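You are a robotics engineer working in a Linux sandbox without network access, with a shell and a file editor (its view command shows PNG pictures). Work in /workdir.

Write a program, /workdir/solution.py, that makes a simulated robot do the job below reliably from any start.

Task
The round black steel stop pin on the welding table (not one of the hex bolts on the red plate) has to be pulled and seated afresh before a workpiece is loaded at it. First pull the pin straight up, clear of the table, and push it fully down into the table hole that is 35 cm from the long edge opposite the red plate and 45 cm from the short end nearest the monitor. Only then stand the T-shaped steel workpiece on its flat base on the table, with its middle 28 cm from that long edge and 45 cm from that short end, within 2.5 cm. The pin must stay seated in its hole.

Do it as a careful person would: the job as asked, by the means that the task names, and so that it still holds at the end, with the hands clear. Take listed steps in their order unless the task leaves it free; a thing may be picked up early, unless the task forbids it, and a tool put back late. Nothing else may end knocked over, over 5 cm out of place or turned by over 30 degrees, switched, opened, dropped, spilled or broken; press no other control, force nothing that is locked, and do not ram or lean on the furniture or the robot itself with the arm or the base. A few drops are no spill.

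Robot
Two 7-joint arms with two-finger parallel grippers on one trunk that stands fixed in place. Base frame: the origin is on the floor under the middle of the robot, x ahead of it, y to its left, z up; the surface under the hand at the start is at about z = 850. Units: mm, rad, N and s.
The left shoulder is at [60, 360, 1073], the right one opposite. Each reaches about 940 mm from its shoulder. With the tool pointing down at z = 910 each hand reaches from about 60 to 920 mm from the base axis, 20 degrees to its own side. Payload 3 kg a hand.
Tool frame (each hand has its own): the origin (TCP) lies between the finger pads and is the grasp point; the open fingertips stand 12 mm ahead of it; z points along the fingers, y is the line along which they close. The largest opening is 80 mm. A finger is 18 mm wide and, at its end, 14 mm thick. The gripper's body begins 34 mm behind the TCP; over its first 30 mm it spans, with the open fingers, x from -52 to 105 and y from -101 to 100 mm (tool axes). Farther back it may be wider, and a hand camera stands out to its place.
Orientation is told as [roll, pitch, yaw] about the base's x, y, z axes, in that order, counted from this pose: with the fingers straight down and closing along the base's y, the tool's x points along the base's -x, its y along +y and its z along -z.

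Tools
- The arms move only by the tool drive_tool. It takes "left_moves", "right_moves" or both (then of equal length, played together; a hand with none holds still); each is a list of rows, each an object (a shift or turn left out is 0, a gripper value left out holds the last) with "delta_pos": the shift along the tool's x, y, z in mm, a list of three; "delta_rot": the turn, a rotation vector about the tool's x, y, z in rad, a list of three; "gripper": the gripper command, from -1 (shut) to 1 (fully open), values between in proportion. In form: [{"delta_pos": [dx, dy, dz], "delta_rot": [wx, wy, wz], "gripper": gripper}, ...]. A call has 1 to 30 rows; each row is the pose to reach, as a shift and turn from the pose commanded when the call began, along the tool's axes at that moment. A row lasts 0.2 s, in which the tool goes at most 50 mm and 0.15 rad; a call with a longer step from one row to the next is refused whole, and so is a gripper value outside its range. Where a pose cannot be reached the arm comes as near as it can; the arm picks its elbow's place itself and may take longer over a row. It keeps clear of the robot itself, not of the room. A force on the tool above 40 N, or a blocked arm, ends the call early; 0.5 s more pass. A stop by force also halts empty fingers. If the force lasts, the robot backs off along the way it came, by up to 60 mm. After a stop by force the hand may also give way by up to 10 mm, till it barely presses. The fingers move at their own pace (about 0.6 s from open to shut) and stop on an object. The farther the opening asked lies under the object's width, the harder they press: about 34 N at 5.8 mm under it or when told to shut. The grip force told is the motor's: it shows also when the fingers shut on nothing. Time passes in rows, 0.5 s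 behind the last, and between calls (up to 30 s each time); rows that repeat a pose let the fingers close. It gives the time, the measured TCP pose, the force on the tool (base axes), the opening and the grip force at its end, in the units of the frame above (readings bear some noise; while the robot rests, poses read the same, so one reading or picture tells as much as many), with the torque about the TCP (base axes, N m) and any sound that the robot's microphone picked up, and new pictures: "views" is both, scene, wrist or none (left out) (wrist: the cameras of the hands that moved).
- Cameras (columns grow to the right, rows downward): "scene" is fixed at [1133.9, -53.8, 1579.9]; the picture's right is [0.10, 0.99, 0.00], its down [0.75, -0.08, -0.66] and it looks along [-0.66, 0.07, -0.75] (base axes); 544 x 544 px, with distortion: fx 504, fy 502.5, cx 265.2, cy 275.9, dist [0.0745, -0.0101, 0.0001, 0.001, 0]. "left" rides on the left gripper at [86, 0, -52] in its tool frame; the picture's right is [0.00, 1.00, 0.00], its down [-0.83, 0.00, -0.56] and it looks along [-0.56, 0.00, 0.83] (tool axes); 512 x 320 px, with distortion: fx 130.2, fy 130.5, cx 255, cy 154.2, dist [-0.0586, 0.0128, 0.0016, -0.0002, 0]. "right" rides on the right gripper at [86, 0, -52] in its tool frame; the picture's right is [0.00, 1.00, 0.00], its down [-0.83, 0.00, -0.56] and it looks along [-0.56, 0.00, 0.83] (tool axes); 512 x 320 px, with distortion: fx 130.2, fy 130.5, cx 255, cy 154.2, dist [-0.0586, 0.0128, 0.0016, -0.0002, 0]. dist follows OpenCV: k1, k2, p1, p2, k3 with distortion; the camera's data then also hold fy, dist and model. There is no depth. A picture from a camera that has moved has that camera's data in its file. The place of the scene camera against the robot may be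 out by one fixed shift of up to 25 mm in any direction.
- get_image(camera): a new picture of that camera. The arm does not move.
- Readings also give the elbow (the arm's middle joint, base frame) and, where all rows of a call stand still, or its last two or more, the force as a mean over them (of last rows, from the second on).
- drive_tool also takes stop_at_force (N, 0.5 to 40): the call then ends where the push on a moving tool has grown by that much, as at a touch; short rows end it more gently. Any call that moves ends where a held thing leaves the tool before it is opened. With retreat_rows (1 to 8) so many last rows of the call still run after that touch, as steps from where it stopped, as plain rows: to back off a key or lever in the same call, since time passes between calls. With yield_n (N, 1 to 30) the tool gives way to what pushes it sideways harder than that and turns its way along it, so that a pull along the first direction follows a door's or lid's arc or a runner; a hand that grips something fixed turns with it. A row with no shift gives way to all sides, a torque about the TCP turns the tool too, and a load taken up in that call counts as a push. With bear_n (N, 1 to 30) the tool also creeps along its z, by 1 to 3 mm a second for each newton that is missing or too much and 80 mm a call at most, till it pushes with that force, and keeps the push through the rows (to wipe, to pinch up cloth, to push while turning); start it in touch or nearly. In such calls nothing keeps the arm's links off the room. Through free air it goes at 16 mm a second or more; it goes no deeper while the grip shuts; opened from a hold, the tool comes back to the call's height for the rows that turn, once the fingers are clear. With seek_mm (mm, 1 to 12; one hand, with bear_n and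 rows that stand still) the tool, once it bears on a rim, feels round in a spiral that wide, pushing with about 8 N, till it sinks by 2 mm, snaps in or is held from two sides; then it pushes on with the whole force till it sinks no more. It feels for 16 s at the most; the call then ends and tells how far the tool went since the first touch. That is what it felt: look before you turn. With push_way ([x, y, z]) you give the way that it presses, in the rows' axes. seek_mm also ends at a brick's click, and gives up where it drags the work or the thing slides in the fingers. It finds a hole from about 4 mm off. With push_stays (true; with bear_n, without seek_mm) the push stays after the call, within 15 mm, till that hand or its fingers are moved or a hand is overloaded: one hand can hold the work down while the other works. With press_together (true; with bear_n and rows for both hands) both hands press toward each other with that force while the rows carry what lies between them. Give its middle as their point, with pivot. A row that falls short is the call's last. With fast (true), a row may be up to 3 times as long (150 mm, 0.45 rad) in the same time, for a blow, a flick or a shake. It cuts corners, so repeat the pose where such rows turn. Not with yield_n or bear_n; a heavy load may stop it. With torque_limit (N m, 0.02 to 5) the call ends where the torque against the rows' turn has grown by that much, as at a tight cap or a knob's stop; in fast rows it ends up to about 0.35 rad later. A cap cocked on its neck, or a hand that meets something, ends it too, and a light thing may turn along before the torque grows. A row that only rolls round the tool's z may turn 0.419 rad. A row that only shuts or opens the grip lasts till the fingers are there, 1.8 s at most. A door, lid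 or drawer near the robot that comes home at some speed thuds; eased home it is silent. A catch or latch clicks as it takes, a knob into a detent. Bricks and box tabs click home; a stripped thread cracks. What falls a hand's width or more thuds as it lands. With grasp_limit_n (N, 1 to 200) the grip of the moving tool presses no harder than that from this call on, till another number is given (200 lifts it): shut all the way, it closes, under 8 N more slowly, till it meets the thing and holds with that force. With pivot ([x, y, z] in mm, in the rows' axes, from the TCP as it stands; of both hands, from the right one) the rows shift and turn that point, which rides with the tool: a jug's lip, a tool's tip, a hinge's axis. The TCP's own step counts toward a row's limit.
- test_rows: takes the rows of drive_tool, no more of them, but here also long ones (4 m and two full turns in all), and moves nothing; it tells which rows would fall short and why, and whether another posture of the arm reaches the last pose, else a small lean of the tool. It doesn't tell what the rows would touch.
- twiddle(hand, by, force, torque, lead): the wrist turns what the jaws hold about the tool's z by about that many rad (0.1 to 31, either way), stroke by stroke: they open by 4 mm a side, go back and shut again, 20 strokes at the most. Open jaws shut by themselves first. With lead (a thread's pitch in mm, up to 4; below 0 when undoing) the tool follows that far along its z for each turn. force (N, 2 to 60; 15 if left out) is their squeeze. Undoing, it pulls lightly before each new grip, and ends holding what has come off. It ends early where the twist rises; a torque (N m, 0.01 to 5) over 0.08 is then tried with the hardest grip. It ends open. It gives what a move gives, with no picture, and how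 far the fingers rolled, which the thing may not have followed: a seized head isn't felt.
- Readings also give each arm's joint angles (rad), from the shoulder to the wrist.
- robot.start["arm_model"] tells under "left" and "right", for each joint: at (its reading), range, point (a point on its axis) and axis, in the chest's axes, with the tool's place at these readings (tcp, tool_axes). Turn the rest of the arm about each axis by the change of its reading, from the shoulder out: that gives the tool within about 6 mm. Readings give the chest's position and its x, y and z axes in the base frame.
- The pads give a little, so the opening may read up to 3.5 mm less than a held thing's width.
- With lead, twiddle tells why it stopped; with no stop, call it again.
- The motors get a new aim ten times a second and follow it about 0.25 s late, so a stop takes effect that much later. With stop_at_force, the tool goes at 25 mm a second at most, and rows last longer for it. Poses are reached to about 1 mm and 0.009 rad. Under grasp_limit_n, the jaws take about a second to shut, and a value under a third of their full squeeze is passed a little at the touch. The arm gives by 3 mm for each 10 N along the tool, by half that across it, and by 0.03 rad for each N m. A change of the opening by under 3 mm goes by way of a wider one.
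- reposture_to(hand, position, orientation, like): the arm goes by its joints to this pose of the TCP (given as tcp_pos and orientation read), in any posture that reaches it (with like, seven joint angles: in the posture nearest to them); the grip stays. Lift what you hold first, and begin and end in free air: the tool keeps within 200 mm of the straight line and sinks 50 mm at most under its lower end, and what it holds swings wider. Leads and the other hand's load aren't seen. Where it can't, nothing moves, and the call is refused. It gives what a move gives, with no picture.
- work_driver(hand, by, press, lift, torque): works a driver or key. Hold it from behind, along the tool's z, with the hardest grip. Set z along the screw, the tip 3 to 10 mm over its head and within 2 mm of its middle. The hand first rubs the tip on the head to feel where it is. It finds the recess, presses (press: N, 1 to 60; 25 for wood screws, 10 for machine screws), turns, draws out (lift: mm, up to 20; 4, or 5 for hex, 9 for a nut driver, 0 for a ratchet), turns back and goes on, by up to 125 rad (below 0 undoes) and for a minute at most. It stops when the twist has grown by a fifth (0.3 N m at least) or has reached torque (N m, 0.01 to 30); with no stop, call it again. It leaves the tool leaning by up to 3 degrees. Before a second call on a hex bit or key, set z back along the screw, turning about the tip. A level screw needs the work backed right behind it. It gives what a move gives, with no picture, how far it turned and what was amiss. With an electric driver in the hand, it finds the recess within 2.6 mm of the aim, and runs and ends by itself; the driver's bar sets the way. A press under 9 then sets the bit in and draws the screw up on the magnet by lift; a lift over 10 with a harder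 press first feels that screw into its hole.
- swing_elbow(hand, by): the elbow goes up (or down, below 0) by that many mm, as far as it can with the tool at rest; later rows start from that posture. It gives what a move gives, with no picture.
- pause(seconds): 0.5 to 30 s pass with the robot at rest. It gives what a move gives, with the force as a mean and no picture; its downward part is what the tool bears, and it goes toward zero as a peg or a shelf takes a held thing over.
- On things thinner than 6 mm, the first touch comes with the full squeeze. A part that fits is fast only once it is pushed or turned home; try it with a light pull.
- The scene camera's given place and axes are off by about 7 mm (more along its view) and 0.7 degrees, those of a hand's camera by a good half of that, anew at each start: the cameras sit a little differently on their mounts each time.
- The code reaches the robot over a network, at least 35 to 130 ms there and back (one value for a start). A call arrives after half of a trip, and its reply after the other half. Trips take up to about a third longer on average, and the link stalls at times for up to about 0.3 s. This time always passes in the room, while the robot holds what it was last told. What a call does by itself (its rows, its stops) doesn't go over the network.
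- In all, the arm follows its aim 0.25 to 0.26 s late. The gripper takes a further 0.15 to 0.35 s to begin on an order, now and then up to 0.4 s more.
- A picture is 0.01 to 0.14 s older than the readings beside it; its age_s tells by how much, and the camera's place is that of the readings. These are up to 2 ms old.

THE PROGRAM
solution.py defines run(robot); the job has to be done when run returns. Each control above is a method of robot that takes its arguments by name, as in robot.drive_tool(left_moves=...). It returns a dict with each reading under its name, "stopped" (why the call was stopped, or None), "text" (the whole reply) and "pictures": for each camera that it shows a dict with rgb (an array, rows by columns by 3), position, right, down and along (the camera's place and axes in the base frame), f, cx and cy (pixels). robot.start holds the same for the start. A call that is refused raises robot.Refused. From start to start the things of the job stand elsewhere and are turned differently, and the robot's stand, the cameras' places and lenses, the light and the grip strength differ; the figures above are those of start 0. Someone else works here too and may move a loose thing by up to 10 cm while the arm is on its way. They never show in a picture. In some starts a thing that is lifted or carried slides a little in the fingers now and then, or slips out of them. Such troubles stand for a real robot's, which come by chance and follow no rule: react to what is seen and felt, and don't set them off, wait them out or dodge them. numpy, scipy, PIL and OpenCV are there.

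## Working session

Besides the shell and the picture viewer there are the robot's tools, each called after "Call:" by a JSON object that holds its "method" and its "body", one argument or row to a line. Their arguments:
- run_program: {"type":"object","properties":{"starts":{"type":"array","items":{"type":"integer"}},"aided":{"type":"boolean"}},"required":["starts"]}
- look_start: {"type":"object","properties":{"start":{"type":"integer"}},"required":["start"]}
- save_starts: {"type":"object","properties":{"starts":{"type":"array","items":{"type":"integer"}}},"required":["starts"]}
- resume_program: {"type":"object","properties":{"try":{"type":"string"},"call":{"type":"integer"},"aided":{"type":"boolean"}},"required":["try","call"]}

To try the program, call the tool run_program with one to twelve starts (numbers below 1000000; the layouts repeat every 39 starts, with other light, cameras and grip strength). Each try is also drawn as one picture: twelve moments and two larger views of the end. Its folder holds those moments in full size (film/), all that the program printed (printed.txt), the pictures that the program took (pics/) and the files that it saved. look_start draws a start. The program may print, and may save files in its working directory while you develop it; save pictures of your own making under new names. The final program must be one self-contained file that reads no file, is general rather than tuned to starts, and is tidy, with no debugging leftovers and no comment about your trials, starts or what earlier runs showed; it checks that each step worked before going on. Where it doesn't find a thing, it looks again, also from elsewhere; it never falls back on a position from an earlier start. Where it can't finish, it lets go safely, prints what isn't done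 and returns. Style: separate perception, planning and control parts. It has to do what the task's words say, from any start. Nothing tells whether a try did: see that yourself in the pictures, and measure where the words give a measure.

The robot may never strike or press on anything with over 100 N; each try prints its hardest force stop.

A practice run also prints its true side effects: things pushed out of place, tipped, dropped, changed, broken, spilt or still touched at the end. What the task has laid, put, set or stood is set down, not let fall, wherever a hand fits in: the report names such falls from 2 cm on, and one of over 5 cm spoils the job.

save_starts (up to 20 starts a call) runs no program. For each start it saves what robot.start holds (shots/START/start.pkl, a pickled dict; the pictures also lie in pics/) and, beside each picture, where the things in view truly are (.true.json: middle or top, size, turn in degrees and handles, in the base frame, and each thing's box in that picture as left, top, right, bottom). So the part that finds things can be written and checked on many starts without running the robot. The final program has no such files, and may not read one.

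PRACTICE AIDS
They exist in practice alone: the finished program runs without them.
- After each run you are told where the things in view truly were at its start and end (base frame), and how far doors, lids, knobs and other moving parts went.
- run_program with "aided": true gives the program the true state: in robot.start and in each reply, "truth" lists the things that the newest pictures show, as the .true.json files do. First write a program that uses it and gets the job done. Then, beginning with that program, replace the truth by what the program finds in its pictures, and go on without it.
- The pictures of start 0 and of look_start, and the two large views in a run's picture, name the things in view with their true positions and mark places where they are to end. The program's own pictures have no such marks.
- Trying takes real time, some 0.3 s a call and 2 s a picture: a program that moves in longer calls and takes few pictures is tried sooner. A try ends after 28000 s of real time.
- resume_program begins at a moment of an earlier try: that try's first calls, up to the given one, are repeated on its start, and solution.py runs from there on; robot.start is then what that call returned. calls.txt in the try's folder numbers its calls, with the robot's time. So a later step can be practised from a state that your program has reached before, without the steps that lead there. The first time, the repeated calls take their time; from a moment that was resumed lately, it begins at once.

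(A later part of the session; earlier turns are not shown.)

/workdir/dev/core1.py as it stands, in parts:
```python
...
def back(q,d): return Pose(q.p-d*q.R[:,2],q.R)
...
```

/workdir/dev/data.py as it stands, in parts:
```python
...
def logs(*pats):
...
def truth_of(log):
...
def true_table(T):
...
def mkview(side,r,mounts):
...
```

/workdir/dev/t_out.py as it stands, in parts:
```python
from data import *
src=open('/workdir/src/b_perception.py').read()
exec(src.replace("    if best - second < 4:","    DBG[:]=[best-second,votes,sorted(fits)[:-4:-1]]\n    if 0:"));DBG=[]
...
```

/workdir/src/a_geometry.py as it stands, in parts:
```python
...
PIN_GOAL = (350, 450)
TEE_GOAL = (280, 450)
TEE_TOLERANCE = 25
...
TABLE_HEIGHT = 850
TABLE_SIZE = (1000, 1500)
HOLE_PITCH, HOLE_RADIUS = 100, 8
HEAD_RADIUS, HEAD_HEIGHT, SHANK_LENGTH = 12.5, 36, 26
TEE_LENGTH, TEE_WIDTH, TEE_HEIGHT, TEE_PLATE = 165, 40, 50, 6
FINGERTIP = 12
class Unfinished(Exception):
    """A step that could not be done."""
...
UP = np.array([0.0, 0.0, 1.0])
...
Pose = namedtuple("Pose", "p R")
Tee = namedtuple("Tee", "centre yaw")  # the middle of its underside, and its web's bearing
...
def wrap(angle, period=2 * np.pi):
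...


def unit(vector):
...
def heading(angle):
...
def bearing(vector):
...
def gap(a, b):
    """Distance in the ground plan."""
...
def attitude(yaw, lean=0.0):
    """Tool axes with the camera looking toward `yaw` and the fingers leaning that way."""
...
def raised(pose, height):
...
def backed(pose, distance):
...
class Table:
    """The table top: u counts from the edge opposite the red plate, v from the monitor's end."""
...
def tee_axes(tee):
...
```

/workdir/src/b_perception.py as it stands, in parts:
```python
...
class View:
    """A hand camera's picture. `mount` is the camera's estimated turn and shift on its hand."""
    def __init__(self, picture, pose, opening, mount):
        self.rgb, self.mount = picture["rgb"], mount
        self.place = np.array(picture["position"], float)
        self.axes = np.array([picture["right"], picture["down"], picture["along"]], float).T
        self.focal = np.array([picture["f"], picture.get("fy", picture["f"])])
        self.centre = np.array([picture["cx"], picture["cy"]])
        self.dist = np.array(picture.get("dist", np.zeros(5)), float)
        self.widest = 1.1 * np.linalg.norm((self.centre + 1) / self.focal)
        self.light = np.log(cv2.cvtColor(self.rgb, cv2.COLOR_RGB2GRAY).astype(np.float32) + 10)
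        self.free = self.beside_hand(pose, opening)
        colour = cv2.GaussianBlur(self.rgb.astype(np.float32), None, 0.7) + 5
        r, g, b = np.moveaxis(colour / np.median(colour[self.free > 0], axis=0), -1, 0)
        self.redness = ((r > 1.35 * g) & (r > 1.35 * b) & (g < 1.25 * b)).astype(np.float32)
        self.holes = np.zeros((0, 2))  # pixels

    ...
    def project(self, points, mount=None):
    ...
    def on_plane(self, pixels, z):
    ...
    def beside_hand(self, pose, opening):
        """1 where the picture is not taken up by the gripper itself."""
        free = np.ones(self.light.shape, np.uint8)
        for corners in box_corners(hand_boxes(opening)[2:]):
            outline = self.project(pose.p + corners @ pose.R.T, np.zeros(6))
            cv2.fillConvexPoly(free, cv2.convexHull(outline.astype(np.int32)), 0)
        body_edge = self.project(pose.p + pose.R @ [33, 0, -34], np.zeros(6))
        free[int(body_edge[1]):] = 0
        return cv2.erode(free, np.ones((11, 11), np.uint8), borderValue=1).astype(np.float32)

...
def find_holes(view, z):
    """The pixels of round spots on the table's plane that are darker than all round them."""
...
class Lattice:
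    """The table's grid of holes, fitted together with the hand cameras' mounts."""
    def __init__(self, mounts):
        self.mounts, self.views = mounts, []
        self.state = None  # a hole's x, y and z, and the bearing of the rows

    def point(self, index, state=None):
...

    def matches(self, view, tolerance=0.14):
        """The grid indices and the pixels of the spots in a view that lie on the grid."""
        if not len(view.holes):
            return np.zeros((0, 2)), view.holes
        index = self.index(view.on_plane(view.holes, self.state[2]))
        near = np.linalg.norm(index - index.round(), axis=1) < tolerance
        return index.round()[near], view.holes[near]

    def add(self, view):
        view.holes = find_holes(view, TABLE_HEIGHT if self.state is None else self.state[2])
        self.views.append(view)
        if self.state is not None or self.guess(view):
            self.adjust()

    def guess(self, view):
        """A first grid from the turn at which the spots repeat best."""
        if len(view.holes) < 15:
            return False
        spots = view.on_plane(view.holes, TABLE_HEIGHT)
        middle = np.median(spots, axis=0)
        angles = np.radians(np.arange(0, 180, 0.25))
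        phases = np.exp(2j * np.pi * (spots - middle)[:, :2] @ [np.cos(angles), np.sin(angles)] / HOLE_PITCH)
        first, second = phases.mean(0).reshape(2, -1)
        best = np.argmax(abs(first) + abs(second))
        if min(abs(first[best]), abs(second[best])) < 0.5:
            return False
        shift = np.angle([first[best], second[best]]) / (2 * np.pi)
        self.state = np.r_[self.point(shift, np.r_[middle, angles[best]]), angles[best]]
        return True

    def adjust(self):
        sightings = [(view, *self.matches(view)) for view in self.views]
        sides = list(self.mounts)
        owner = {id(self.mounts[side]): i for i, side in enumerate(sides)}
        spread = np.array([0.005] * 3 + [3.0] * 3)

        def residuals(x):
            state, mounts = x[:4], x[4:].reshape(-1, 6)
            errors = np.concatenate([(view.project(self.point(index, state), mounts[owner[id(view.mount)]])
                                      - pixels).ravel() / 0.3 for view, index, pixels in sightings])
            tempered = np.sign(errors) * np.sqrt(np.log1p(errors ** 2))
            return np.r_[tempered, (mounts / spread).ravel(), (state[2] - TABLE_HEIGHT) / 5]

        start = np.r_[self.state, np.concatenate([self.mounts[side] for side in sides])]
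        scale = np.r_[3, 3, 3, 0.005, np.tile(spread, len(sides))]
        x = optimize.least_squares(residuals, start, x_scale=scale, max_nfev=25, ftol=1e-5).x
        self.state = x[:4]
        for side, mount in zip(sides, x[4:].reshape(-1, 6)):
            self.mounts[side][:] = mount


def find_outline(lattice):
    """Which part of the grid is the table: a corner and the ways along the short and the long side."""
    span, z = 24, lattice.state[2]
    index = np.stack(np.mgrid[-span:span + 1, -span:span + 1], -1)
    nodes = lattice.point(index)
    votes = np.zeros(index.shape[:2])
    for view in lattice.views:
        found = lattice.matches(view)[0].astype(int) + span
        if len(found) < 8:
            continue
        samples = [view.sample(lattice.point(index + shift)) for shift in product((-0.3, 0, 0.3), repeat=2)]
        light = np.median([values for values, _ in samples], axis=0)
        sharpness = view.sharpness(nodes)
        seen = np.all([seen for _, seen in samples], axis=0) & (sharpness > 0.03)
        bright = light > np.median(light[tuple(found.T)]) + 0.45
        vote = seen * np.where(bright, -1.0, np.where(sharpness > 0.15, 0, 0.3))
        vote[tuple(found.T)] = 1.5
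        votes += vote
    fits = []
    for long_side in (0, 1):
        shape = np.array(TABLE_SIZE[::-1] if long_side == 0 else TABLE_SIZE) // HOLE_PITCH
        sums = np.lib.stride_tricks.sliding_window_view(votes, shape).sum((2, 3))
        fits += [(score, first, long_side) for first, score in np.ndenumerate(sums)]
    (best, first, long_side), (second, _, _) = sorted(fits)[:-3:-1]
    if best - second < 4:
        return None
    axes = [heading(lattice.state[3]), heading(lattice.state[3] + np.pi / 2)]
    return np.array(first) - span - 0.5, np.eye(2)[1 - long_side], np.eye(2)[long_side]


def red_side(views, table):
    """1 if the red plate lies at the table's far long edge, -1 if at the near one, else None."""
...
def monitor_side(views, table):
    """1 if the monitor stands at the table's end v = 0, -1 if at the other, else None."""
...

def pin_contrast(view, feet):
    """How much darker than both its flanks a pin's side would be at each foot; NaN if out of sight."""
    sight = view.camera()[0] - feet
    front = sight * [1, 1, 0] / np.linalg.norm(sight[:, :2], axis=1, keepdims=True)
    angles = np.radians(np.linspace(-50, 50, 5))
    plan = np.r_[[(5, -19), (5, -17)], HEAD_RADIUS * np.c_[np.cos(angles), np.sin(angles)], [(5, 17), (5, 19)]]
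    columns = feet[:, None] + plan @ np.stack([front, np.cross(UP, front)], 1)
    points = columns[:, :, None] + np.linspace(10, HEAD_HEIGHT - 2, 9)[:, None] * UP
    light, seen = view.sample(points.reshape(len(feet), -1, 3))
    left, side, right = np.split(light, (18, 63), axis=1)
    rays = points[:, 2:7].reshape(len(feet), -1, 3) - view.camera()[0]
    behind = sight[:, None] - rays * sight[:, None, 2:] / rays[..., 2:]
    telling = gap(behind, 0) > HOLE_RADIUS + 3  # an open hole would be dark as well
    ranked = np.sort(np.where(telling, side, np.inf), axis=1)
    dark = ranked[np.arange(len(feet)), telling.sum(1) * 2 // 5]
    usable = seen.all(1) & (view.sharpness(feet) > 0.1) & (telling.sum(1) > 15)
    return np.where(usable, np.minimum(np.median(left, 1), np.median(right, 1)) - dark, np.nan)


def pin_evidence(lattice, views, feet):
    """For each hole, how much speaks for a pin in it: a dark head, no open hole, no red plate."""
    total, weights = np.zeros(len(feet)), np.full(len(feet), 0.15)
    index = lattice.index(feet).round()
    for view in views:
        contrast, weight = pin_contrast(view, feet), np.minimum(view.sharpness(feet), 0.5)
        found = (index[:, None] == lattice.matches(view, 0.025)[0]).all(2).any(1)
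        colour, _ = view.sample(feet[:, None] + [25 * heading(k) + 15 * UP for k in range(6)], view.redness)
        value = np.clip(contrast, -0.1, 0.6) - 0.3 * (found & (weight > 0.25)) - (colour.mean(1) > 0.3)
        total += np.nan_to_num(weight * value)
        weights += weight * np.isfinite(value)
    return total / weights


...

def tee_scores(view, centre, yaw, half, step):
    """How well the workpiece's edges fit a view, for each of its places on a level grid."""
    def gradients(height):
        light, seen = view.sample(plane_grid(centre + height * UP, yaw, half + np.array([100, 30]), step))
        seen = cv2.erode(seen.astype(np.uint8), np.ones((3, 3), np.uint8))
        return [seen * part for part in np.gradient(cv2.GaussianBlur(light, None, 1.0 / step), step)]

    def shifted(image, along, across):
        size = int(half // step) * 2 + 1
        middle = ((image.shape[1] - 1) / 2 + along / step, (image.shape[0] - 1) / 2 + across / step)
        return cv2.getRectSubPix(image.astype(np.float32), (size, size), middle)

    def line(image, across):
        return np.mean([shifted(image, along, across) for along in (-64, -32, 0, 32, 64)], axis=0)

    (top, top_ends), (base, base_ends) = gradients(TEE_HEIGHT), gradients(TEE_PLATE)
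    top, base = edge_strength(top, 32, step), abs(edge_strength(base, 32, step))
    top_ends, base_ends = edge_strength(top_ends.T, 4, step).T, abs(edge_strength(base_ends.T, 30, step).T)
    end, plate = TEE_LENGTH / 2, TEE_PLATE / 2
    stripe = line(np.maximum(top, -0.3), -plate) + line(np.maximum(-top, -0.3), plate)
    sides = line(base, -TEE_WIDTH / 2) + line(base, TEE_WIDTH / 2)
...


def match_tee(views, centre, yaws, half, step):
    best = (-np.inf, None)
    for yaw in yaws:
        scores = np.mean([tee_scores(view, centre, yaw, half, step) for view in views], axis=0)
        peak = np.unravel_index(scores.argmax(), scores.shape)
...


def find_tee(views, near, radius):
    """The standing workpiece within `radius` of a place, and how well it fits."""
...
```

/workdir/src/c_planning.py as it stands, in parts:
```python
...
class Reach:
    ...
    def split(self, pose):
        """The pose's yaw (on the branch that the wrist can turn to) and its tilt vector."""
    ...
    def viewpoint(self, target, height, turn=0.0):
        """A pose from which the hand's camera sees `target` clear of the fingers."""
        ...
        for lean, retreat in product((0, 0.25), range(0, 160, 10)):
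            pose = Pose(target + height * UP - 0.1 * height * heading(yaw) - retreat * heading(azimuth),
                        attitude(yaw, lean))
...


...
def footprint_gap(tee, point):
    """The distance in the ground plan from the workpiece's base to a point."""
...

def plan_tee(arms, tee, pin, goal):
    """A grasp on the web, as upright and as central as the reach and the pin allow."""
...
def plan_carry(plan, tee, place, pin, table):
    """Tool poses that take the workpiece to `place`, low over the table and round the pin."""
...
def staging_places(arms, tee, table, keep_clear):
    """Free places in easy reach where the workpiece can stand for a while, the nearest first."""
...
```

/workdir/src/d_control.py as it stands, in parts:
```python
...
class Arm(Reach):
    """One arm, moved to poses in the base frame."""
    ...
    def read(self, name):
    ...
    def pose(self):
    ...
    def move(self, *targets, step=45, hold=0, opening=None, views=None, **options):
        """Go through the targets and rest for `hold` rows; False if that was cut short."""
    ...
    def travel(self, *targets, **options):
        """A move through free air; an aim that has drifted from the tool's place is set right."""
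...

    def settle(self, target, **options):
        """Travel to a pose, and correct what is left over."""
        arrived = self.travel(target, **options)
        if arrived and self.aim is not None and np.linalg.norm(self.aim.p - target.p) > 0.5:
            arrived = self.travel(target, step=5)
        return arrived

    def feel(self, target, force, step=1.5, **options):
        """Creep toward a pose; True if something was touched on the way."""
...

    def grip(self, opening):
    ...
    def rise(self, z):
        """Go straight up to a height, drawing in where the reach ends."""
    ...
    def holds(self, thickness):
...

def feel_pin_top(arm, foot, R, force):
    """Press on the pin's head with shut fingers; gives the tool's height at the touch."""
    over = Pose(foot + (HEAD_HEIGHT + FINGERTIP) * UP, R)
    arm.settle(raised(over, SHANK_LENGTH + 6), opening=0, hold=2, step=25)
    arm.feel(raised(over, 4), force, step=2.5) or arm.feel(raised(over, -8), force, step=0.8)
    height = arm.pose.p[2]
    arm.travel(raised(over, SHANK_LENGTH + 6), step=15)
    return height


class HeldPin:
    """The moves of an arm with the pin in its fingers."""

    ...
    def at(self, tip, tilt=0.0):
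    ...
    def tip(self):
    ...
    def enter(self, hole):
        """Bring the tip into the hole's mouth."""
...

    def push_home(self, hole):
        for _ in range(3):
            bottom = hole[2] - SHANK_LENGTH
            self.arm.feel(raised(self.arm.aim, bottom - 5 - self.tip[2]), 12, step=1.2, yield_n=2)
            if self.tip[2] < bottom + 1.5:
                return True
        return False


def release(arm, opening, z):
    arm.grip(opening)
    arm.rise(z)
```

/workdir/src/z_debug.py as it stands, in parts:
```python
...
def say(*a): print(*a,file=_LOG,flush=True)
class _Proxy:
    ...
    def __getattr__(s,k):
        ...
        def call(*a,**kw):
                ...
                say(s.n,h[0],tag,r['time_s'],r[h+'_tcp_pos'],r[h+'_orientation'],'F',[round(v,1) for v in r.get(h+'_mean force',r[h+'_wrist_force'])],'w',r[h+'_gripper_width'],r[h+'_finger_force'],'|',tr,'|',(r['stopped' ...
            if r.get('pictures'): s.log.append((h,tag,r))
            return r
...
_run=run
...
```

```bash
cd /workdir/src && python - <<'E'
s=open('b_perception.py').read()
s=s.replace("    if best - second < 4:","    if best - second < 8:")
s=s.replace("    axes = [heading(lattice.state[3]), heading(lattice.state[3] + np.pi / 2)]\n    return np.array(first)","    return np.array(first)")
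s=s.replace("    span, z = 24, lattice.state[2]\n","    span = 24\n")
s=s.replace('''    def matches(self''','''    def table(self, corner, u_step, v_step):
        """The table with its corner at a grid index and its sides along two grid steps."""
        origin = self.point(corner)
        return Table(origin, *(unit(self.point(corner + step) - origin) for step in (u_step, v_step)))

    def matches(self''')
s=s.replace('''def pin_contrast(''','''def find_frame(lattice):
    """The table's corner and steps on the grid, counted as the job counts them; None if unsure."""
    outline = find_outline(lattice) if lattice.state is not None else None
    if outline is None:
        return None
    corner, *steps = outline
    table = lattice.table(*outline)
    signs = red_side(lattice.views, table), monitor_side(lattice.views, table)
    if None in signs:
        return None
    for sign, step, size in zip(signs, steps, TABLE_SIZE):
        corner = corner + (sign < 0) * step * size / HOLE_PITCH
    return corner, signs[0] * steps[0], signs[1] * steps[1]


def pin_contrast(''')
s=s.replace('''def match_tee(views, centre, yaws, half, step):''','''def match_tee(view, centre, yaws, half, step):''')
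s=s.replace("np.mean([tee_scores(view, centre, yaw, half, step) for view in views], axis=0)","tee_scores(view, centre, yaw, half, step)")
s=s.replace("def find_tee(views, near","def find_tee(view, near").replace("match_tee(views,","match_tee(view,")
open('b_perception.py','w').write(s)

s=open('c_planning.py').read()
s=s.replace("0.1 * height * heading(yaw)","0.25 * height * heading(yaw)")
s=s.replace("def plan_tee(arms, tee, pin, goal):","def plan_tee(arms, tee, pin):")
open('c_planning.py','w').write(s)

s=open('d_control.py').read()
old=s[s.index("    def settle("):s.index("    def feel(")]
s=s.replace(old,'''    def settle(self, target, **options):
        """Travel to a pose, and correct what is left over."""
        self.travel(target, **options)
        for _ in range(2):
            if np.linalg.norm(self.aim.p - target.p) > 0.5:
                self.travel(target, step=10, hold=1)

''')
s=s.replace("def feel(self, target, force, step=1.5,","def feel(self, target, force, step=1.0,")
old=s[s.index("def feel_pin_top"):s.index("class HeldPin")]
s=s.replace(old,'''def feel_pin_top(arm, foot, R, force):
    """Press on the pin's head with shut fingers; gives the tool's height at the touch, if any."""
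    over = Pose(foot + (HEAD_HEIGHT + FINGERTIP) * UP, R)
    arm.settle(raised(over, SHANK_LENGTH + 6), opening=0, hold=2, step=25)
    touched = arm.feel(raised(over, 9), 4, step=2.5) or arm.feel(raised(over, -8), force, step=0.8)
    height = arm.pose.p[2]
    arm.travel(raised(over, SHANK_LENGTH + 6), step=15)
    return height if touched else None


''')
old=s[s.index("    def push_home("):s.index("def release(")]
s=s.replace(old,'''    def push_home(self, hole):
        """Push the pin down; where it sticks early, ease it and push again a little to each side."""
        arm, bottom = self.arm, hole[2] - SHANK_LENGTH
        arm.feel(raised(arm.aim, bottom - 5 - self.tip[2]), 12, yield_n=2)
        centre = self.tip
        for way in (self.toward, -self.toward, self.sideways, -self.sideways):
            if self.tip[2] < bottom + 1.5 or not self.held:
                break
            eased = np.r_[centre[:2], self.tip[2] + 3] + 0.8 * way
            arm.move(self.at(eased), step=2)
            arm.feel(self.at(np.r_[eased[:2], bottom - 5]), 12)


''')
open('d_control.py','w').write(s)
E
cat > e_job.py <<'E'

# ======================================================================== the job

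TEE_SURE, TEE_LIKELY = 0.62, 0.4  # fits of the workpiece's edges
PIN_SURE = 0.2                    # contrast of the pin's head
WORK_HEIGHT = 130                 # over the table, the hand passes above everything of the job


class Job:
    def __init__(self, robot):
        self.robot = robot
        self.arms = [Arm(robot, side) for side in ("left", "right")]
        self.lattice = Lattice({arm.side: np.zeros(6) for arm in self.arms})
        self.arm = self.frame = self.work = None
        self.pin_index = None  # the grid index of the hole that the pin is in
        self.tee = None        # where the workpiece was last seen
        self.left_to_do = ["seat the pin in its hole", "stand the workpiece in its place"]

    @property
    def table(self):
        return self.lattice.table(*self.frame)

    @property
    def pin(self):
        return self.lattice.point(self.pin_index)

    @property
    def hole(self):
        return self.table.point(*PIN_GOAL)

    def run(self):
        self.survey()
        self.find_pin()
        self.reseat_pin()
        self.left_to_do.pop(0)
        self.place_tee()
        self.left_to_do.pop(0)

    # ------------------------------------------------------------ looking

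    def view(self, arm, calibrate=True):
        view = View(arm.reply["pictures"][arm.side], arm.pose, arm.opening, self.lattice.mounts[arm.side])
        if calibrate:
            self.lattice.add(view)
        return view

    def look(self, pose=None, calibrate=True, **options):
        self.arm.travel(*([pose] if pose else []), hold=3, views="wrist", **options)
        return self.view(self.arm, calibrate)

    def use(self, arm):
        """Work with this arm from now on, with the other one drawn back."""
        self.arm = arm
        for other in self.arms:
            rest = Pose(other.shoulder + [360, np.sign(other.shoulder[1]) * 40, 110], attitude(0))
            if other is not arm and gap(other.pose.p, self.work) < 700 and gap(other.pose.p, rest.p) > 20:
                other.rise(TABLE_HEIGHT + WORK_HEIGHT)
                other.travel(rest)

    def look_at(self, target, height=170, turn=0.0):
        """A picture of a place on the table, taken by the nearer arm."""
        self.use(min(self.arms, key=lambda arm: gap(arm.shoulder, target) - 60 * (arm is self.arm)))
        self.arm.rise(self.table.z + WORK_HEIGHT)
        return self.look(self.arm.viewpoint(target, height, turn), opening=80)

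    def within_reach(self, points):
        return np.min([gap(points, arm.shoulder) for arm in self.arms], axis=0) < 930

    def scan_places(self):
        """Places from which the part of the table in reach can be searched, the nearest first."""
        places = self.table.point(*np.array(list(product((250, 500), (200, 450, 700, 950)))).T)
        return sorted(places[self.within_reach(places)], key=lambda place: gap(place, self.hole))

    def survey(self):
        """Look round from high up till the table's edges, the red plate and the monitor are found."""
        scene = self.robot.start["pictures"]["scene"]
        place, along = np.array(scene["position"]), np.array(scene["along"])
        self.work = place + along * (TABLE_HEIGHT - place[2]) / along[2]
        for arm in self.arms:
            self.view(arm)
        for arm in sorted(self.arms, key=lambda arm: gap(arm.shoulder, self.work)):
            self.use(arm)
            azimuth = arm.azimuth(self.work)
            post = arm.shoulder + 430 * heading(azimuth) + 200 * UP
            for turn, lean in ((0, 0), (0, 1.1), (0.8, 1.1), (0.8, 0.2), (-0.8, 0.2), (-0.8, 1.1)):
                self.look(Pose(post, attitude(azimuth + turn, lean)), opening=80)
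                self.frame = find_frame(self.lattice)
                if self.frame:
                    self.work = self.hole
                    return
        raise Unfinished("the table's edges, its red plate and the monitor were not all found")

    def find_pin(self):
        """Find the hole that the pin stands in, and confirm it from close by."""
        first, tried = len(self.lattice.views) * (self.pin_index is not None), []
        for place in [self.hole] + self.scan_places():
            self.look_at(place, 220, -0.8)
            feet = self.table.holes()
            feet = feet[self.within_reach(feet)]
            evidence = pin_evidence(self.lattice, self.lattice.views[first:], feet)
            for i in np.argsort(-evidence)[:2]:
                index = self.lattice.index(feet[i]).round()
                if evidence[i] < 0.08 or tried.count(tuple(index)) == 2:
                    continue
                view = self.look_at(feet[i], 160, 0.0 if tuple(index) in tried else 0.8)
                tried.append(tuple(index))
                if pin_evidence(self.lattice, [view], self.lattice.point(index)[None])[0] > PIN_SURE * 0.75:
                    self.pin_index = index
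                    return
        raise Unfinished("the pin was not found")

    def find_tee(self):
        """Find the workpiece: where it was last seen or is glimpsed, else by searching the table."""
        if self.tee is None:
            score, glimpse = max((find_tee(view, self.hole, 350) for view in self.lattice.views[-2:]),
                                 key=lambda found: found[0])
            self.tee = glimpse if score > TEE_LIKELY else Tee(self.hole, 0)
        for place in [self.tee.centre] + self.scan_places():
            for turn in (0, 0.8, -0.8):
                score, tee = find_tee(self.look_at(place, 170, turn), place, 200)
                if score > TEE_SURE and gap(tee.centre, place) < 90:
                    self.tee = tee
                    return tee
                if score < TEE_LIKELY:
                    break
                place = tee.centre
        raise Unfinished("the workpiece was not found standing on the table")

    # ------------------------------------------------------------ the pin

    def plan_pin(self):
        """A way to move the pin; a workpiece that hinders it is first stood aside."""
        for _ in range(4):
            plan = plan_pin(self.arms, self.pin, self.hole, self.find_tee())
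            if plan:
                return plan
            holes = np.array([self.pin, self.hole])
            if footprint_gap(self.tee, holes).min() > 150:
                break
            self.move_tee(None, holes)
        raise Unfinished("the pin and its hole are not both free and in reach")

    def approach_pin(self, plan):
        """Look at both holes from the same height and side, which shows the way between them best."""
        self.use(plan.arm)
        plan.arm.rise(self.table.z + WORK_HEIGHT)
        for foot in (self.hole, self.pin):
            self.look(Pose(foot + 110 * UP, plan.R), opening=80)

    def grasp_pin(self, plan, proud):
        """Grip the head of the pin, which stands `proud` above its seat."""
        arm, grasp = plan.arm, Pose(self.pin + (plan.height + proud) * UP, plan.R)
        arm.settle(raised(grasp, 40), opening=plan.opening, hold=3)
        if not arm.feel(grasp, 6, step=3):
            arm.grip(0)
            if arm.holds(2 * HEAD_RADIUS):
                return HeldPin(plan, self.pin + proud * UP)
        release(arm, plan.opening, self.table.z + WORK_HEIGHT)
        return None

    def carry_pin(self, plan, pin, hole):
        """Pull the held pin straight up and put it into another hole; False if it did not go in."""
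        arm, clear = plan.arm, (plan.lift - SHANK_LENGTH) * UP
        arm.feel(raised(arm.aim, hole[2] + clear[2] - pin.tip[2]), 25, step=5)
        self.look(calibrate=False)
        if not pin.held or pin.tip[2] < hole[2] + 5:
            return False
        arm.settle(pin.at(hole + clear), step=20)
        self.look(calibrate=False)
        return pin.held and pin.enter(hole)

    def reseat_pin(self):
        plan = self.plan_pin()
        self.approach_pin(plan)
        seat = feel_pin_top(plan.arm, self.pin, plan.R, 4)
        if seat is None:
            raise Unfinished("no pin was felt where it was seen")
        goal_index, proud, pulled = self.lattice.index(self.hole).round(), 0.0, False
        for _ in range(6):
            pin = self.grasp_pin(plan, proud)
            if pin and not pulled and self.carry_pin(plan, pin, self.hole):
                self.pin_index, pulled = goal_index, True
            if not pin or not pulled:
                raise Unfinished("pin trouble")
            pin.push_home(self.pin)
            release(plan.arm, plan.opening, self.table.z + 80)
            top = feel_pin_top(plan.arm, self.pin, plan.R, 12)
            proud = top - seat
            if proud < 1.5:
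                return
        raise Unfinished("the pin could not be pushed home")

    # ------------------------------------------------------------ the workpiece

    def hover_over_tee(self):
        """Bring a hand over the web, till the workpiece is seen where the grasp expects it."""
        for _ in range(6):
            plan = plan_tee(self.arms, self.tee, self.pin)
            if plan is None:
                raise Unfinished("the workpiece is out of reach")
            hover = backed(plan.grasp, 60)
            if plan.arm is not self.arm or gap(self.arm.pose.p, hover.p) > 25:
                self.use(plan.arm)
                plan.arm.rise(self.table.z + WORK_HEIGHT)
                if gap(plan.arm.pose.p, hover.p) > 150:
                    self.look(plan.arm.viewpoint(self.tee.centre, 170), opening=80)
            score, tee = find_tee(self.look(hover, opening=plan.opening, step=30), self.tee.centre, 60)
            if score < TEE_SURE:
                self.find_tee()
                continue
            expected, self.tee = self.tee, tee
            along, across, _ = abs(tee_axes(tee) @ (tee.centre - expected.centre))
            if along < 6 and across < 3 and abs(wrap(tee.yaw - expected.yaw, np.pi)) < 0.04:
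                self.tee = expected
                return plan
        return None

    def move_tee(self, goal, keep_clear):
        """Carry the workpiece to `goal`, or, without one or without a firm grasp, to a free place."""
        plan = self.hover_over_tee()
        if plan is None:
            return
        arm, table, tee = plan.arm, self.table, self.tee
        places = list(staging_places(self.arms, tee, table, keep_clear))
        routes = ((place, plan_carry(plan, tee, place, self.pin, table))
                  for place in [goal] * bool(goal and plan.firm) + places)
        place, route = next((found for found in routes if found[1]), (None, None))
        if route is None:
            raise Unfinished("there is no way to carry the workpiece past the pin")
        arm.settle(backed(plan.grasp, 60))
        if arm.feel(plan.grasp, 6, step=4):
            arm.travel(backed(plan.grasp, 60), step=15)
            return
        self.look(calibrate=False)
        arm.grip(0)
        if arm.holds(TEE_PLATE):
            arm.move(plan.lifted, step=5)
        if arm.holds(TEE_PLATE):
            arm.move(*route, step=15)
        if arm.holds(TEE_PLATE):
            arm.feel(raised(arm.aim, -45), 9)
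        self.tee = Tee(np.r_[arm.pose.p[:2], table.z], tee.yaw)
        release(arm, 36, table.z + WORK_HEIGHT)

    def place_tee(self):
        for _ in range(8):
            goal = Tee(self.table.point(*TEE_GOAL), bearing(self.table.v_axis))
            if gap(self.find_tee().centre, goal.centre) < TEE_TOLERANCE / 2:
                return
            self.move_tee(goal, self.pin[None])
        raise Unfinished("the workpiece could not be brought to its place")

    def let_go(self):
        """Set down whatever is held and take the hands clear."""
        for arm in self.arms:
            if arm.holds(2 * HEAD_RADIUS) or arm.holds(TEE_PLATE):
                arm.feel(raised(arm.aim, TABLE_HEIGHT + FINGERTIP - arm.pose.p[2]), 9)
                arm.grip(44)
            arm.rise(TABLE_HEIGHT + WORK_HEIGHT)


def run(robot):
    job = Job(robot)
    try:
        job.run()
    except (Unfinished, robot.Refused) as trouble:
        job.let_go()
        print(f"Stopped: {trouble}. Not done: {'; '.join(job.left_to_do)}.")
    else:
        print("The pin is seated in its hole and the workpiece stands at it.")
E
cat > ../mk.sh <<'E'
#!/bin/bash
cd /workdir/src; cat a_geometry.py b_perception.py c_planning.py d_control.py e_job.py > ../solution.py
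[ "$1" = dbg ] && cat z_debug.py >> ../solution.py
python -c "import ast;ast.parse(open('/workdir/solution.py').read())"
E
chmod +x ../mk.sh
cat >> z_debug.py <<'E'
def _trace(name,fmt):
    f=globals()[name]
    def g(*a,**k):
        r=f(*a,**k);say('   #',name,fmt(r,*a));return r
    globals()[name]=g
_trace('find_tee',lambda r,*a:'%.2f %s %.1f'%(r[0],r[1].centre.round(1),np.degrees(r[1].yaw)))
_trace('pin_evidence',lambda r,l,v,f:'%s %s'%(np.sort(r)[::-1][:3].round(2),f[r.argmax()].round(1)))
_trace('find_frame',lambda r,*a:r is not None)
_trace('feel_pin_top',lambda r,*a:r)
_trace('plan_tee',lambda p,*a:p and '%s roll %.0f off %d open %d firm %s'%(p.arm.side,np.degrees(np.linalg.norm(p.roll)),p.offset,p.opening,p.firm))
_print=print
def print(*a):
    say('   # RESULT',*a);_print(str(a[0])[:90] if 'Stopped' in str(a[0]) else 'ok')
E
../mk.sh dbg
```

```text
(no output)
```

Call:
{"method": "run_program", "body": {
  "starts": [83,107,97],
  "aided": true
}}

```text
start 83: the program crashed; ended at 3 s after 1 calls; force stops 0; side effects: none; picture: runs/014_start83/film.png
truly, at the start (base frame, mm): steel stop pin middle [200.0, -800.0, 855.0], turned 90.0 degrees; fifth row seventh column table hole top [0.0, -800.0, 824.0], turned 90.0 degrees; tacked steel tee middle [7.0, -1061.0, 875.0], turned 90.0 degrees; welding table middle [-300.0, -950.0, 425.0], turned 90.0 degrees
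truly, at the end (base frame, mm): steel stop pin middle [200.0, -800.0, 855.0], turned 90.0 degrees; fifth row seventh column table hole top [0.0, -800.0, 824.0], turned 90.0 degrees; tacked steel tee middle [7.0, -1061.0, 875.0], turned 90.0 degrees; welding table middle [-300.0, -950.0, 425.0], turned 90.0 degrees
Traceback (most recent call last):
  File "solution.py", line 1162, in run
    try: _run(p)
         ~~~~^^^
  File "solution.py", line 1134, in run
    job.run()
    ~~~~~~~^^
  File "solution.py", line 901, in run
    self.survey()
    ~~~~~~~~~~~^^
  File "solution.py", line 951, in survey
    self.use(arm)
    ~~~~~~~~^^^^^
  File "solution.py", line 927, in use
    other.travel(rest)
    ~~~~~~~~~~~~^^^^^^
  File "solution.py", line 752, in travel
    arrived = self.move(*targets, **options)
  File "solution.py", line 743, in move
    self.reply = self.robot.drive_tool(**{f"{self.side}_moves": rows}, **options)
                 ~~~~~~~~~~~~~~~~~~~~~^^^^^^^^^^^^^^^^^^^^^^^^^^^^^^^^^^^^^^^^^^^
  File "solution.py", line 1155, in call
    say(s.n,h[0],tag,r['time_s'],r[h+'_tcp_pos'],r[h+'_orientation'],'F',[round(v,1) for v in r.get(h+'_mean force',r[h+'_wrist_force'])],'w',r[h+'_gripper_width'],r[h+'_finger_force'],'|',tr,'|',(r['stopped'] or '')[:110])
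    ~~~^^^^^^^^^^^^^^^^^^^^^^^^^^^^^^^^^^^^^^^^^^^^^^^^^^^^^^^^^^^^^^^^^^^^^^^^^^^^^^^^^^^^^^^^^^^^^^^^^^^^^^^^^^^^^^^^^^^^^^^^^^^^^^^^^^^^^^^^^^^^^^^^^^^^^^^^^^^^^^^^^^^^^^^^^^^^^^^^^^^^^^^^^^^^^^^^^^^^^^^^^^^^^^^^^^^^^^^^
  File "solution.py", line 1144, in say
    def say(*a): print(*a,file=_LOG,flush=True)
                 ~~~~~^^^^^^^^^^^^^^^^^^^^^^^^^
TypeError: print() got an unexpected keyword argument 'file'

start 107: the program crashed; ended at 4 s after 1 calls; force stops 0; side effects: none; picture: runs/014_start107/film.png
truly, at the start (base frame, mm): steel stop pin middle [566.0, -71.0, 855.0], turned -135.0 degrees; fifth row seventh column table hole top [707.0, -212.0, 824.0], turned -135.0 degrees; tacked steel tee middle [939.0, -83.0, 875.0], turned -135.0 degrees; welding table middle [1025.0, -318.0, 425.0], turned -135.0 degrees
truly, at the end (base frame, mm): steel stop pin middle [566.0, -71.0, 855.0], turned -135.0 degrees; fifth row seventh column table hole top [707.0, -212.0, 824.0], turned -135.0 degrees; tacked steel tee middle [939.0, -83.0, 875.0], turned -135.0 degrees; welding table middle [1025.0, -318.0, 425.0], turned -135.0 degrees
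Traceback (most recent call last):
  File "solution.py", line 1162, in run
    try: _run(p)
         ~~~~^^^
  File "solution.py", line 1134, in run
    job.run()
    ~~~~~~~^^
  File "solution.py", line 901, in run
    self.survey()
    ~~~~~~~~~~~^^
  File "solution.py", line 951, in survey
    self.use(arm)
    ~~~~~~~~^^^^^
  File "solution.py", line 927, in use
    other.travel(rest)
    ~~~~~~~~~~~~^^^^^^
  File "solution.py", line 752, in travel
    arrived = self.move(*targets, **options)
  File "solution.py", line 743, in move
    self.reply = self.robot.drive_tool(**{f"{self.side}_moves": rows}, **options)
                 ~~~~~~~~~~~~~~~~~~~~~^^^^^^^^^^^^^^^^^^^^^^^^^^^^^^^^^^^^^^^^^^^
  File "solution.py", line 1155, in call
    say(s.n,h[0],tag,r['time_s'],r[h+'_tcp_pos'],r[h+'_orientation'],'F',[round(v,1) for v in r.get(h+'_mean force',r[h+'_wrist_force'])],'w',r[h+'_gripper_width'],r[h+'_finger_force'],'|',tr,'|',(r['stopped'] or '')[:110])
    ~~~^^^^^^^^^^^^^^^^^^^^^^^^^^^^^^^^^^^^^^^^^^^^^^^^^^^^^^^^^^^^^^^^^^^^^^^^^^^^^^^^^^^^^^^^^^^^^^^^^^^^^^^^^^^^^^^^^^^^^^^^^^^^^^^^^^^^^^^^^^^^^^^^^^^^^^^^^^^^^^^^^^^^^^^^^^^^^^^^^^^^^^^^^^^^^^^^^^^^^^^^^^^^^^^^^^^^^^^^
  File "solution.py", line 1144, in say
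    def say(*a): print(*a,file=_LOG,flush=True)
                 ~~~~~^^^^^^^^^^^^^^^^^^^^^^^^^
TypeError: print() got an unexpected keyword argument 'file'

start 97: the program crashed; ended at 3 s after 1 calls; force stops 0; side effects: none; picture: runs/014_start97/film.png
truly, at the start (base frame, mm): steel stop pin middle [750.0, 300.0, 855.0], turned 10.0 degrees; fifth row seventh column table hole top [750.0, 0.0, 824.0], turned 180.0 degrees; tacked steel tee middle [790.0, -8.0, 875.0], turned 180.0 degrees; welding table middle [900.0, -300.0, 425.0], turned 180.0 degrees
truly, at the end (base frame, mm): steel stop pin middle [750.0, 300.0, 855.0], turned 10.0 degrees; fifth row seventh column table hole top [750.0, 0.0, 824.0], turned 180.0 degrees; tacked steel tee middle [790.0, -8.0, 875.0], turned 180.0 degrees; welding table middle [900.0, -300.0, 425.0], turned 180.0 degrees
Traceback (most recent call last):
  File "solution.py", line 1162, in run
    try: _run(p)
         ~~~~^^^
  File "solution.py", line 1134, in run
    job.run()
    ~~~~~~~^^
  File "solution.py", line 901, in run
    self.survey()
    ~~~~~~~~~~~^^
  File "solution.py", line 951, in survey
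    self.use(arm)
    ~~~~~~~~^^^^^
  File "solution.py", line 927, in use
    other.travel(rest)
    ~~~~~~~~~~~~^^^^^^
  File "solution.py", line 752, in travel
    arrived = self.move(*targets, **options)
  File "solution.py", line 743, in move
    self.reply = self.robot.drive_tool(**{f"{self.side}_moves": rows}, **options)
                 ~~~~~~~~~~~~~~~~~~~~~^^^^^^^^^^^^^^^^^^^^^^^^^^^^^^^^^^^^^^^^^^^
  File "solution.py", line 1155, in call
    say(s.n,h[0],tag,r['time_s'],r[h+'_tcp_pos'],r[h+'_orientation'],'F',[round(v,1) for v in r.get(h+'_mean force',r[h+'_wrist_force'])],'w',r[h+'_gripper_width'],r[h+'_finger_force'],'|',tr,'|',(r['stopped'] or '')[:110])
    ~~~^^^^^^^^^^^^^^^^^^^^^^^^^^^^^^^^^^^^^^^^^^^^^^^^^^^^^^^^^^^^^^^^^^^^^^^^^^^^^^^^^^^^^^^^^^^^^^^^^^^^^^^^^^^^^^^^^^^^^^^^^^^^^^^^^^^^^^^^^^^^^^^^^^^^^^^^^^^^^^^^^^^^^^^^^^^^^^^^^^^^^^^^^^^^^^^^^^^^^^^^^^^^^^^^^^^^^^^^
  File "solution.py", line 1144, in say
    def say(*a): print(*a,file=_LOG,flush=True)
                 ~~~~~^^^^^^^^^^^^^^^^^^^^^^^^^
TypeError: print() got an unexpected keyword argument 'file'
```

```bash
cd /workdir/src && sed -i "s/^def say(\*a): print(\*a,file=_LOG,flush=True)/def say(*a): _LOG.write(' '.join(map(str,a))+'\\\\n');_LOG.flush()/" z_debug.py && python - <<'E'
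s=open('z_debug.py').read()
s=s.replace("    try: _run(p)\n","    try: _run(p)\n    except Exception:\n        import traceback;say(traceback.format_exc());_print('EXCEPTION',traceback.format_exc()[-150:])\n")
open('z_debug.py','w').write(s)
E
grep -n "def say" z_debug.py; ../mk.sh dbg; wc -l *.py
```

```text
5:def say(*a): _LOG.write(' '.join(map(str,a))+'\n');_LOG.flush()
  117 a_geometry.py
  367 b_perception.py
  217 c_planning.py
  168 d_control.py
  270 e_job.py
   92 e_job_aided.py
   39 z_debug.py
 1270 total
```

Call:
{"method": "run_program", "body": {
  "starts": [83],
  "aided": true
}}

```text
start 83: the program ran to its end; ended at 52 s after 17 calls; force stops 0; side effects: none; picture: runs/015_start83/film.png
truly, at the start (base frame, mm): steel stop pin middle [200.0, -800.0, 855.0], turned 90.0 degrees; fifth row seventh column table hole top [0.0, -800.0, 824.0], turned 90.0 degrees; tacked steel tee middle [7.0, -1061.0, 875.0], turned 90.0 degrees; welding table middle [-300.0, -950.0, 425.0], turned 90.0 degrees
truly, at the end (base frame, mm): steel stop pin middle [200.0, -800.0, 855.0], turned 90.0 degrees; fifth row seventh column table hole top [0.0, -800.0, 824.0], turned 90.0 degrees; tacked steel tee middle [7.0, -1061.0, 875.0], turned 90.0 degrees; welding table middle [-300.0, -950.0, 425.0], turned 90.0 degrees
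Stopped: pin trouble. Not done: seat the pin in its hole; stand the workpiece in its place
```

```bash
cd /workdir && cut -c1-200 runs/015_start83/dbg.txt | sed 's/ tee\[[^|]*|/|/'
```

```text
1 l survey:951/use/travel 3.2 [420.5, 400.1, 1180.7] [-0.002, 0.0, 0.0] F [0.0, -0.3, -0.2] w 80.3 0.2 | pin[200, -800, 855],90.0,0| 
2 r survey:955/look/travel 6.2 [215.7, -761.9, 1273.5] [0.004, -0.003, -1.203] F [0.1, 0.0, -0.1] w 80.1 0.1 | pin[200, -800, 855],90.0,0| 
   # find_frame False
3 r survey:955/look/travel 9.4 [213.7, -761.1, 1272.1] [-0.002, -1.096, -1.2] F [-0.1, 0.2, 0.3] w 80.1 0.1 | pin[200, -800, 855],90.0,0| 
   # find_frame True
4 r look_at:933/look/travel 14.7 [43.7, -767.5, 1058.8] [0.002, -0.003, -2.508] F [-0.2, 0.2, -0.4] w 80.1 0.0 | pin[200, -800, 855],90.0,0| 
   # pin_evidence [0.39 0.09 0.05] [ 200.8 -800.5  838.8]
5 r look_at:933/look/travel 19.3 [164.1, -782.1, 997.6] [0.004, 0.0, -0.457] F [-0.1, -0.0, 0.1] w 80.1 0.1 | pin[200, -800, 855],90.0,0| 
   # pin_evidence [0.22] [ 200.9 -800.3  839. ]
   # find_tee 0.48 [ 122.7 -726.3  839. ] 82.0
   # find_tee 0.53 [   29.9 -1061.1   839. ] -0.5
6 r look_at:933/look/travel 29.9 [30.6, -1018.3, 1012.9] [-0.002, -0.002, -1.618] F [-0.2, -0.5, 0.1] w 80.1 0.2 | pin[200, -800, 855],90.0,0| 
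   # find_tee 0.80 [    7.4 -1062.1   839. ] 1.0
7 r approach_pin:1017/look/travel 34.6 [2.3, -799.7, 949.1] [0.002, -0.003, -1.7] F [0.1, 0.5, 0.1] w 80.1 0.1 | pin[200, -800, 855],90.0,0| 
8 r approach_pin:1017/look/travel 37.0 [202.5, -805.3, 948.4] [0.0, 0.003, -1.704] F [0.4, -0.1, -0.1] w 80.1 0.0 | pin[200, -800, 855],90.0,0| 
9 r feel_pin_top:788/settle/travel 38.8 [198.8, -799.5, 918.1] [-0.001, -0.002, -1.704] F [0.1, -0.4, -0.4] w 0.2 26.2 | pin[200, -800, 855],90.0,0| 
10 r feel_pin_top:788/settle/travel 39.7 [200.5, -800.9, 918.3] [-0.001, -0.002, -1.704] F [-0.4, 0.3, 0.7] w 0.2 26.4 | pin[200, -800, 855],90.0,0| 
11 r g:1169/feel_pin_top/feel 42.5 [200.9, -799.3, 898.3] [-0.001, -0.002, -1.704] F [0.4, -0.3, -0.4] w 0.2 26.7 | pin[200, -800, 855],90.0,0| stopped in row 10 (right hand
12 r g:1169/feel_pin_top/travel 43.5 [200.6, -800.8, 918.0] [-0.002, 0.007, -1.703] F [0.4, 0.0, 0.0] w 0.2 26.4 | pin[200, -800, 855],90.0,0| 
   # feel_pin_top 898.3
13 r grasp_pin:1022/settle/travel 44.8 [201.5, -800.4, 898.6] [-0.002, 0.007, -1.705] F [-0.1, -0.3, -0.2] w 44.2 0.1 | pin[200, -800, 855],90.0,0| 
14 r reseat_pin:1049/grasp_pin/feel 48.4 [200.9, -799.4, 862.3] [-0.002, 0.007, -1.703] F [0.1, -0.3, 1.0] w 44.2 0.1 | pin[200, -800, 855],90.0,0| stopped in row 14 (right 
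15 r grasp_pin:1027/release/grip 49.6 [201.0, -799.5, 862.3] [-0.002, 0.007, -1.703] F [-0.2, 0.1, 0.3] w 44.2 0.1 | pin[200, -800, 855],90.0,0| 
16 r release:868/rise/travel 51.1 [200.5, -798.5, 970.5] [0.0, 0.005, -1.705] F [-0.1, -0.8, 0.4] w 44.2 0.0 | pin[200, -800, 855],90.0,0| 
17 r let_go:1128/rise/travel 51.9 [200.3, -798.2, 978.9] [0.0, 0.005, -1.705] F [-0.4, -0.1, -1.0] w 44.2 0.1 | pin[200, -800, 855],90.0,0| 
   # RESULT Stopped: pin trouble. Not done: seat the pin in its hole; stand the workpiece in its place.
```

```bash
cd /workdir/dev && cat > t_lat.py <<'E'
from data import *
np.set_printoptions(precision=1,suppress=True,linewidth=200)
for name,log in logs(*sys.argv[1:]):
    T=truth_of(log);tb=true_table(T);mounts={s:np.zeros(6) for s in('left','right')};L=Lattice(mounts);t0=time.time()
    hole=tb.point(350,450)
    for side,tag,r in [('left',0,log[0][2]),('right',0,log[0][2])]+log[1:8]:
        v=mkview(side,r,mounts);L.add(v)
        if L.state is None: continue
        e=L.point(L.index(hole).round())-hole;m=L.matches(v);res=v.project(L.point(m[0]))-m[1]
        print(side,len(m[0]),len(v.holes),e,'%.2f'%np.degrees(wrap(L.state[3]-bearing(tb.u_axis),np.pi/2)),np.degrees(mounts[side][:3]),mounts[side][3:],'res %.2f'%np.median(abs(res)),r['pictures'][side]['age_s'])
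    print(r['pictures'][side]['f'],r['pictures'][side]['dist'])
E
python t_lat.py '015*'
```

```text
right 49 49 [  5.5  -4.8 -12.5] 0.01 [0.4 0.2 0.1] [ 1.6  0.9 -2.9] res 0.09 0.039
right 67 74 [  0.7  -0.1 -11.4] -0.03 [0.4 0.1 0.1] [ 6.8 -2.2 -6.3] res 0.11 0.025
right 0 21 [  0.7  -0.1 -11.4] -0.03 [0.4 0.1 0.1] [ 6.8 -2.2 -6.3] res nan 0.025
right 57 59 [  0.8  -1.1 -11.2] 0.17 [ 0.3  0.2 -0. ] [ 6.1 -2.8 -6. ] res 0.11 0.03
right 31 32 [  0.9  -1.1 -11. ] 0.22 [ 0.3  0.2 -0. ] [ 5.9 -2.8 -6.1] res 0.09 0.03
right 38 39 [  0.8  -1.  -10.9] 0.13 [0.3 0.2 0. ] [ 6.  -2.9 -6.2] res 0.11 0.039
right 25 27 [  0.8  -1.  -10.7] 0.13 [0.3 0.2 0. ] [ 5.9 -2.9 -6.4] res 0.12 0.049
right 20 20 [  0.8  -1.  -11.1] 0.09 [0.3 0.2 0.1] [ 5.8 -3.1 -6.1] res 0.11 0.048
130.2 [-0.1  0.   0.  -0.   0. ]
numpy/_core/fromnumeric.py:3860: RuntimeWarning: Mean of empty slice.
  return _methods._mean(a, axis=axis, dtype=dtype,
numpy/_core/_methods.py:144: RuntimeWarning: invalid value encountered in scalar divide
  ret = ret.dtype.type(ret / rcount)
```

```bash
cd /workdir/src && python - <<'E'
s=open('b_perception.py').read()
s=s.replace("        self.state = None  # a hole's","        self.height = TABLE_HEIGHT\n        self.state = None  # a hole's")
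s=s.replace("(state[2] - TABLE_HEIGHT) / 5]","(state[2] - self.height) / 0.5]")
s=s.replace("spread = np.array([0.005] * 3 + [3.0] * 3)","spread = np.array([0.006] * 3 + [4.0] * 3)")
old=s[s.index("    def matches("):s.index("    def add(")]
s=s.replace(old,'''    def matches(self, view, tolerance=3.0):
        """The grid indices and the pixels of the spots in a view that lie on the grid."""
        if not len(view.holes):
            return np.zeros((0, 2)), view.holes
        index = self.index(view.on_plane(view.holes, self.state[2]))
        on_table = np.linalg.norm(index - index.round(), axis=1) * HOLE_PITCH
        in_picture = np.linalg.norm(view.project(self.point(index.round())) - view.holes, axis=1)
        near = (on_table < 5 * tolerance) | (in_picture < tolerance) & (on_table < 10 * tolerance)
        return index.round()[near], view.holes[near]

''')
s=s.replace("lattice.matches(view, 0.025)","lattice.matches(view, 0.5)")
s=s.replace("find_holes(view, TABLE_HEIGHT if self.state is None else self.state[2])","find_holes(view, self.height)")
s=s.replace("view.on_plane(view.holes, TABLE_HEIGHT)","view.on_plane(view.holes, self.height)")
open('b_perception.py','w').write(s)
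s=open('e_job.py').read()
s=s.replace('''        goal_index, proud''','''        self.lattice.height = seat - FINGERTIP - HEAD_HEIGHT
        self.lattice.adjust()
        goal_index, proud''')
open('e_job.py','w').write(s)
E
cd ../dev; python t_lat.py '015*'; cd ..; ./mk.sh dbg
```

```text
right 49 49 [ 3.7 -7.1 -0.2] -0.01 [0.4 0.2 0.2] [ -0.3   6.6 -13.9] res 0.08 0.039
right 66 73 [ 0.5 -0.3 -0.2] 0.04 [0.4 0.1 0.1] [  6.8   3.8 -15.6] res 0.11 0.025
right 20 23 [ 0.6 -0.4 -0.7] 0.08 [0.4 0.2 0.1] [  6.6   3.4 -15.2] res 0.08 0.025
right 57 59 [ 0.8 -0.9 -0.4] 0.04 [0.3 0.1 0.1] [  6.4   3.  -14.9] res 0.09 0.03
right 31 32 [ 0.8 -0.8 -0.4] 0.05 [0.3 0.1 0.1] [  6.1   3.  -14.9] res 0.11 0.03
right 38 39 [ 0.8 -0.9 -0.4] 0.07 [0.3 0.1 0.1] [  6.    2.9 -14.9] res 0.10 0.039
right 25 27 [ 0.8 -0.9 -0.4] 0.07 [0.3 0.1 0.1] [  5.9   2.9 -14.9] res 0.10 0.049
right 20 20 [ 0.8 -1.  -0.4] 0.05 [0.3 0.1 0.1] [  5.8   2.9 -14.9] res 0.11 0.048
130.2 [-0.1  0.   0.  -0.   0. ]
```

```bash
cd /workdir/src && sed -i 's/spread = np.array(\[0.006\] \* 3 + \[4.0\] \* 3)/spread = np.array([0.006, 0.006, 0.006, 4, 4, 8])/; s/corners @ pose.R.T, np.zeros(6))/corners @ pose.R.T)/; s/\[33, 0, -34\], np.zeros(6))/[33, 0, -34])/' b_perception.py && ../mk.sh dbg && cat > ../dev/summ.py <<'E'
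import sys,glob,re,os
for d in sorted(glob.glob(f'/workdir/runs/{sys.argv[1]}*'),key=lambda d:int(d.split('start')[-1])):
    L=open(d+'/dbg.txt').read().split('\n');ev=[]
    n=lambda k:sum(k in l for l in L)
    tees=[l.split()[2] for l in L if '# find_tee' in l];pins=[l.split('[')[1].split()[0].strip(']') for l in L if '# pin_evidence' in l]
    tops=[l.split()[-1] for l in L if '# feel_pin_top' in l]
    for l in L:
        if 'passed its limit' in l: ev.append('40N@'+l.split()[0]+':'+l.split()[2].split('/')[-2])
        elif 'stopped in' in l and 'changed by as much' not in l: ev.append('STOP@'+l.split()[0]+':'+l.split('): ')[-1][:40])
    print(d.split('start')[-1],'fr',n('# find_frame'),'pin',','.join(pins),'hook',sum('/hook/feel' in l for l in L),'push',n('push_home'),'top',','.join(tops),'tee',','.join(t[1:] for t in tees),*ev)
E
```

```text
(no output)
```

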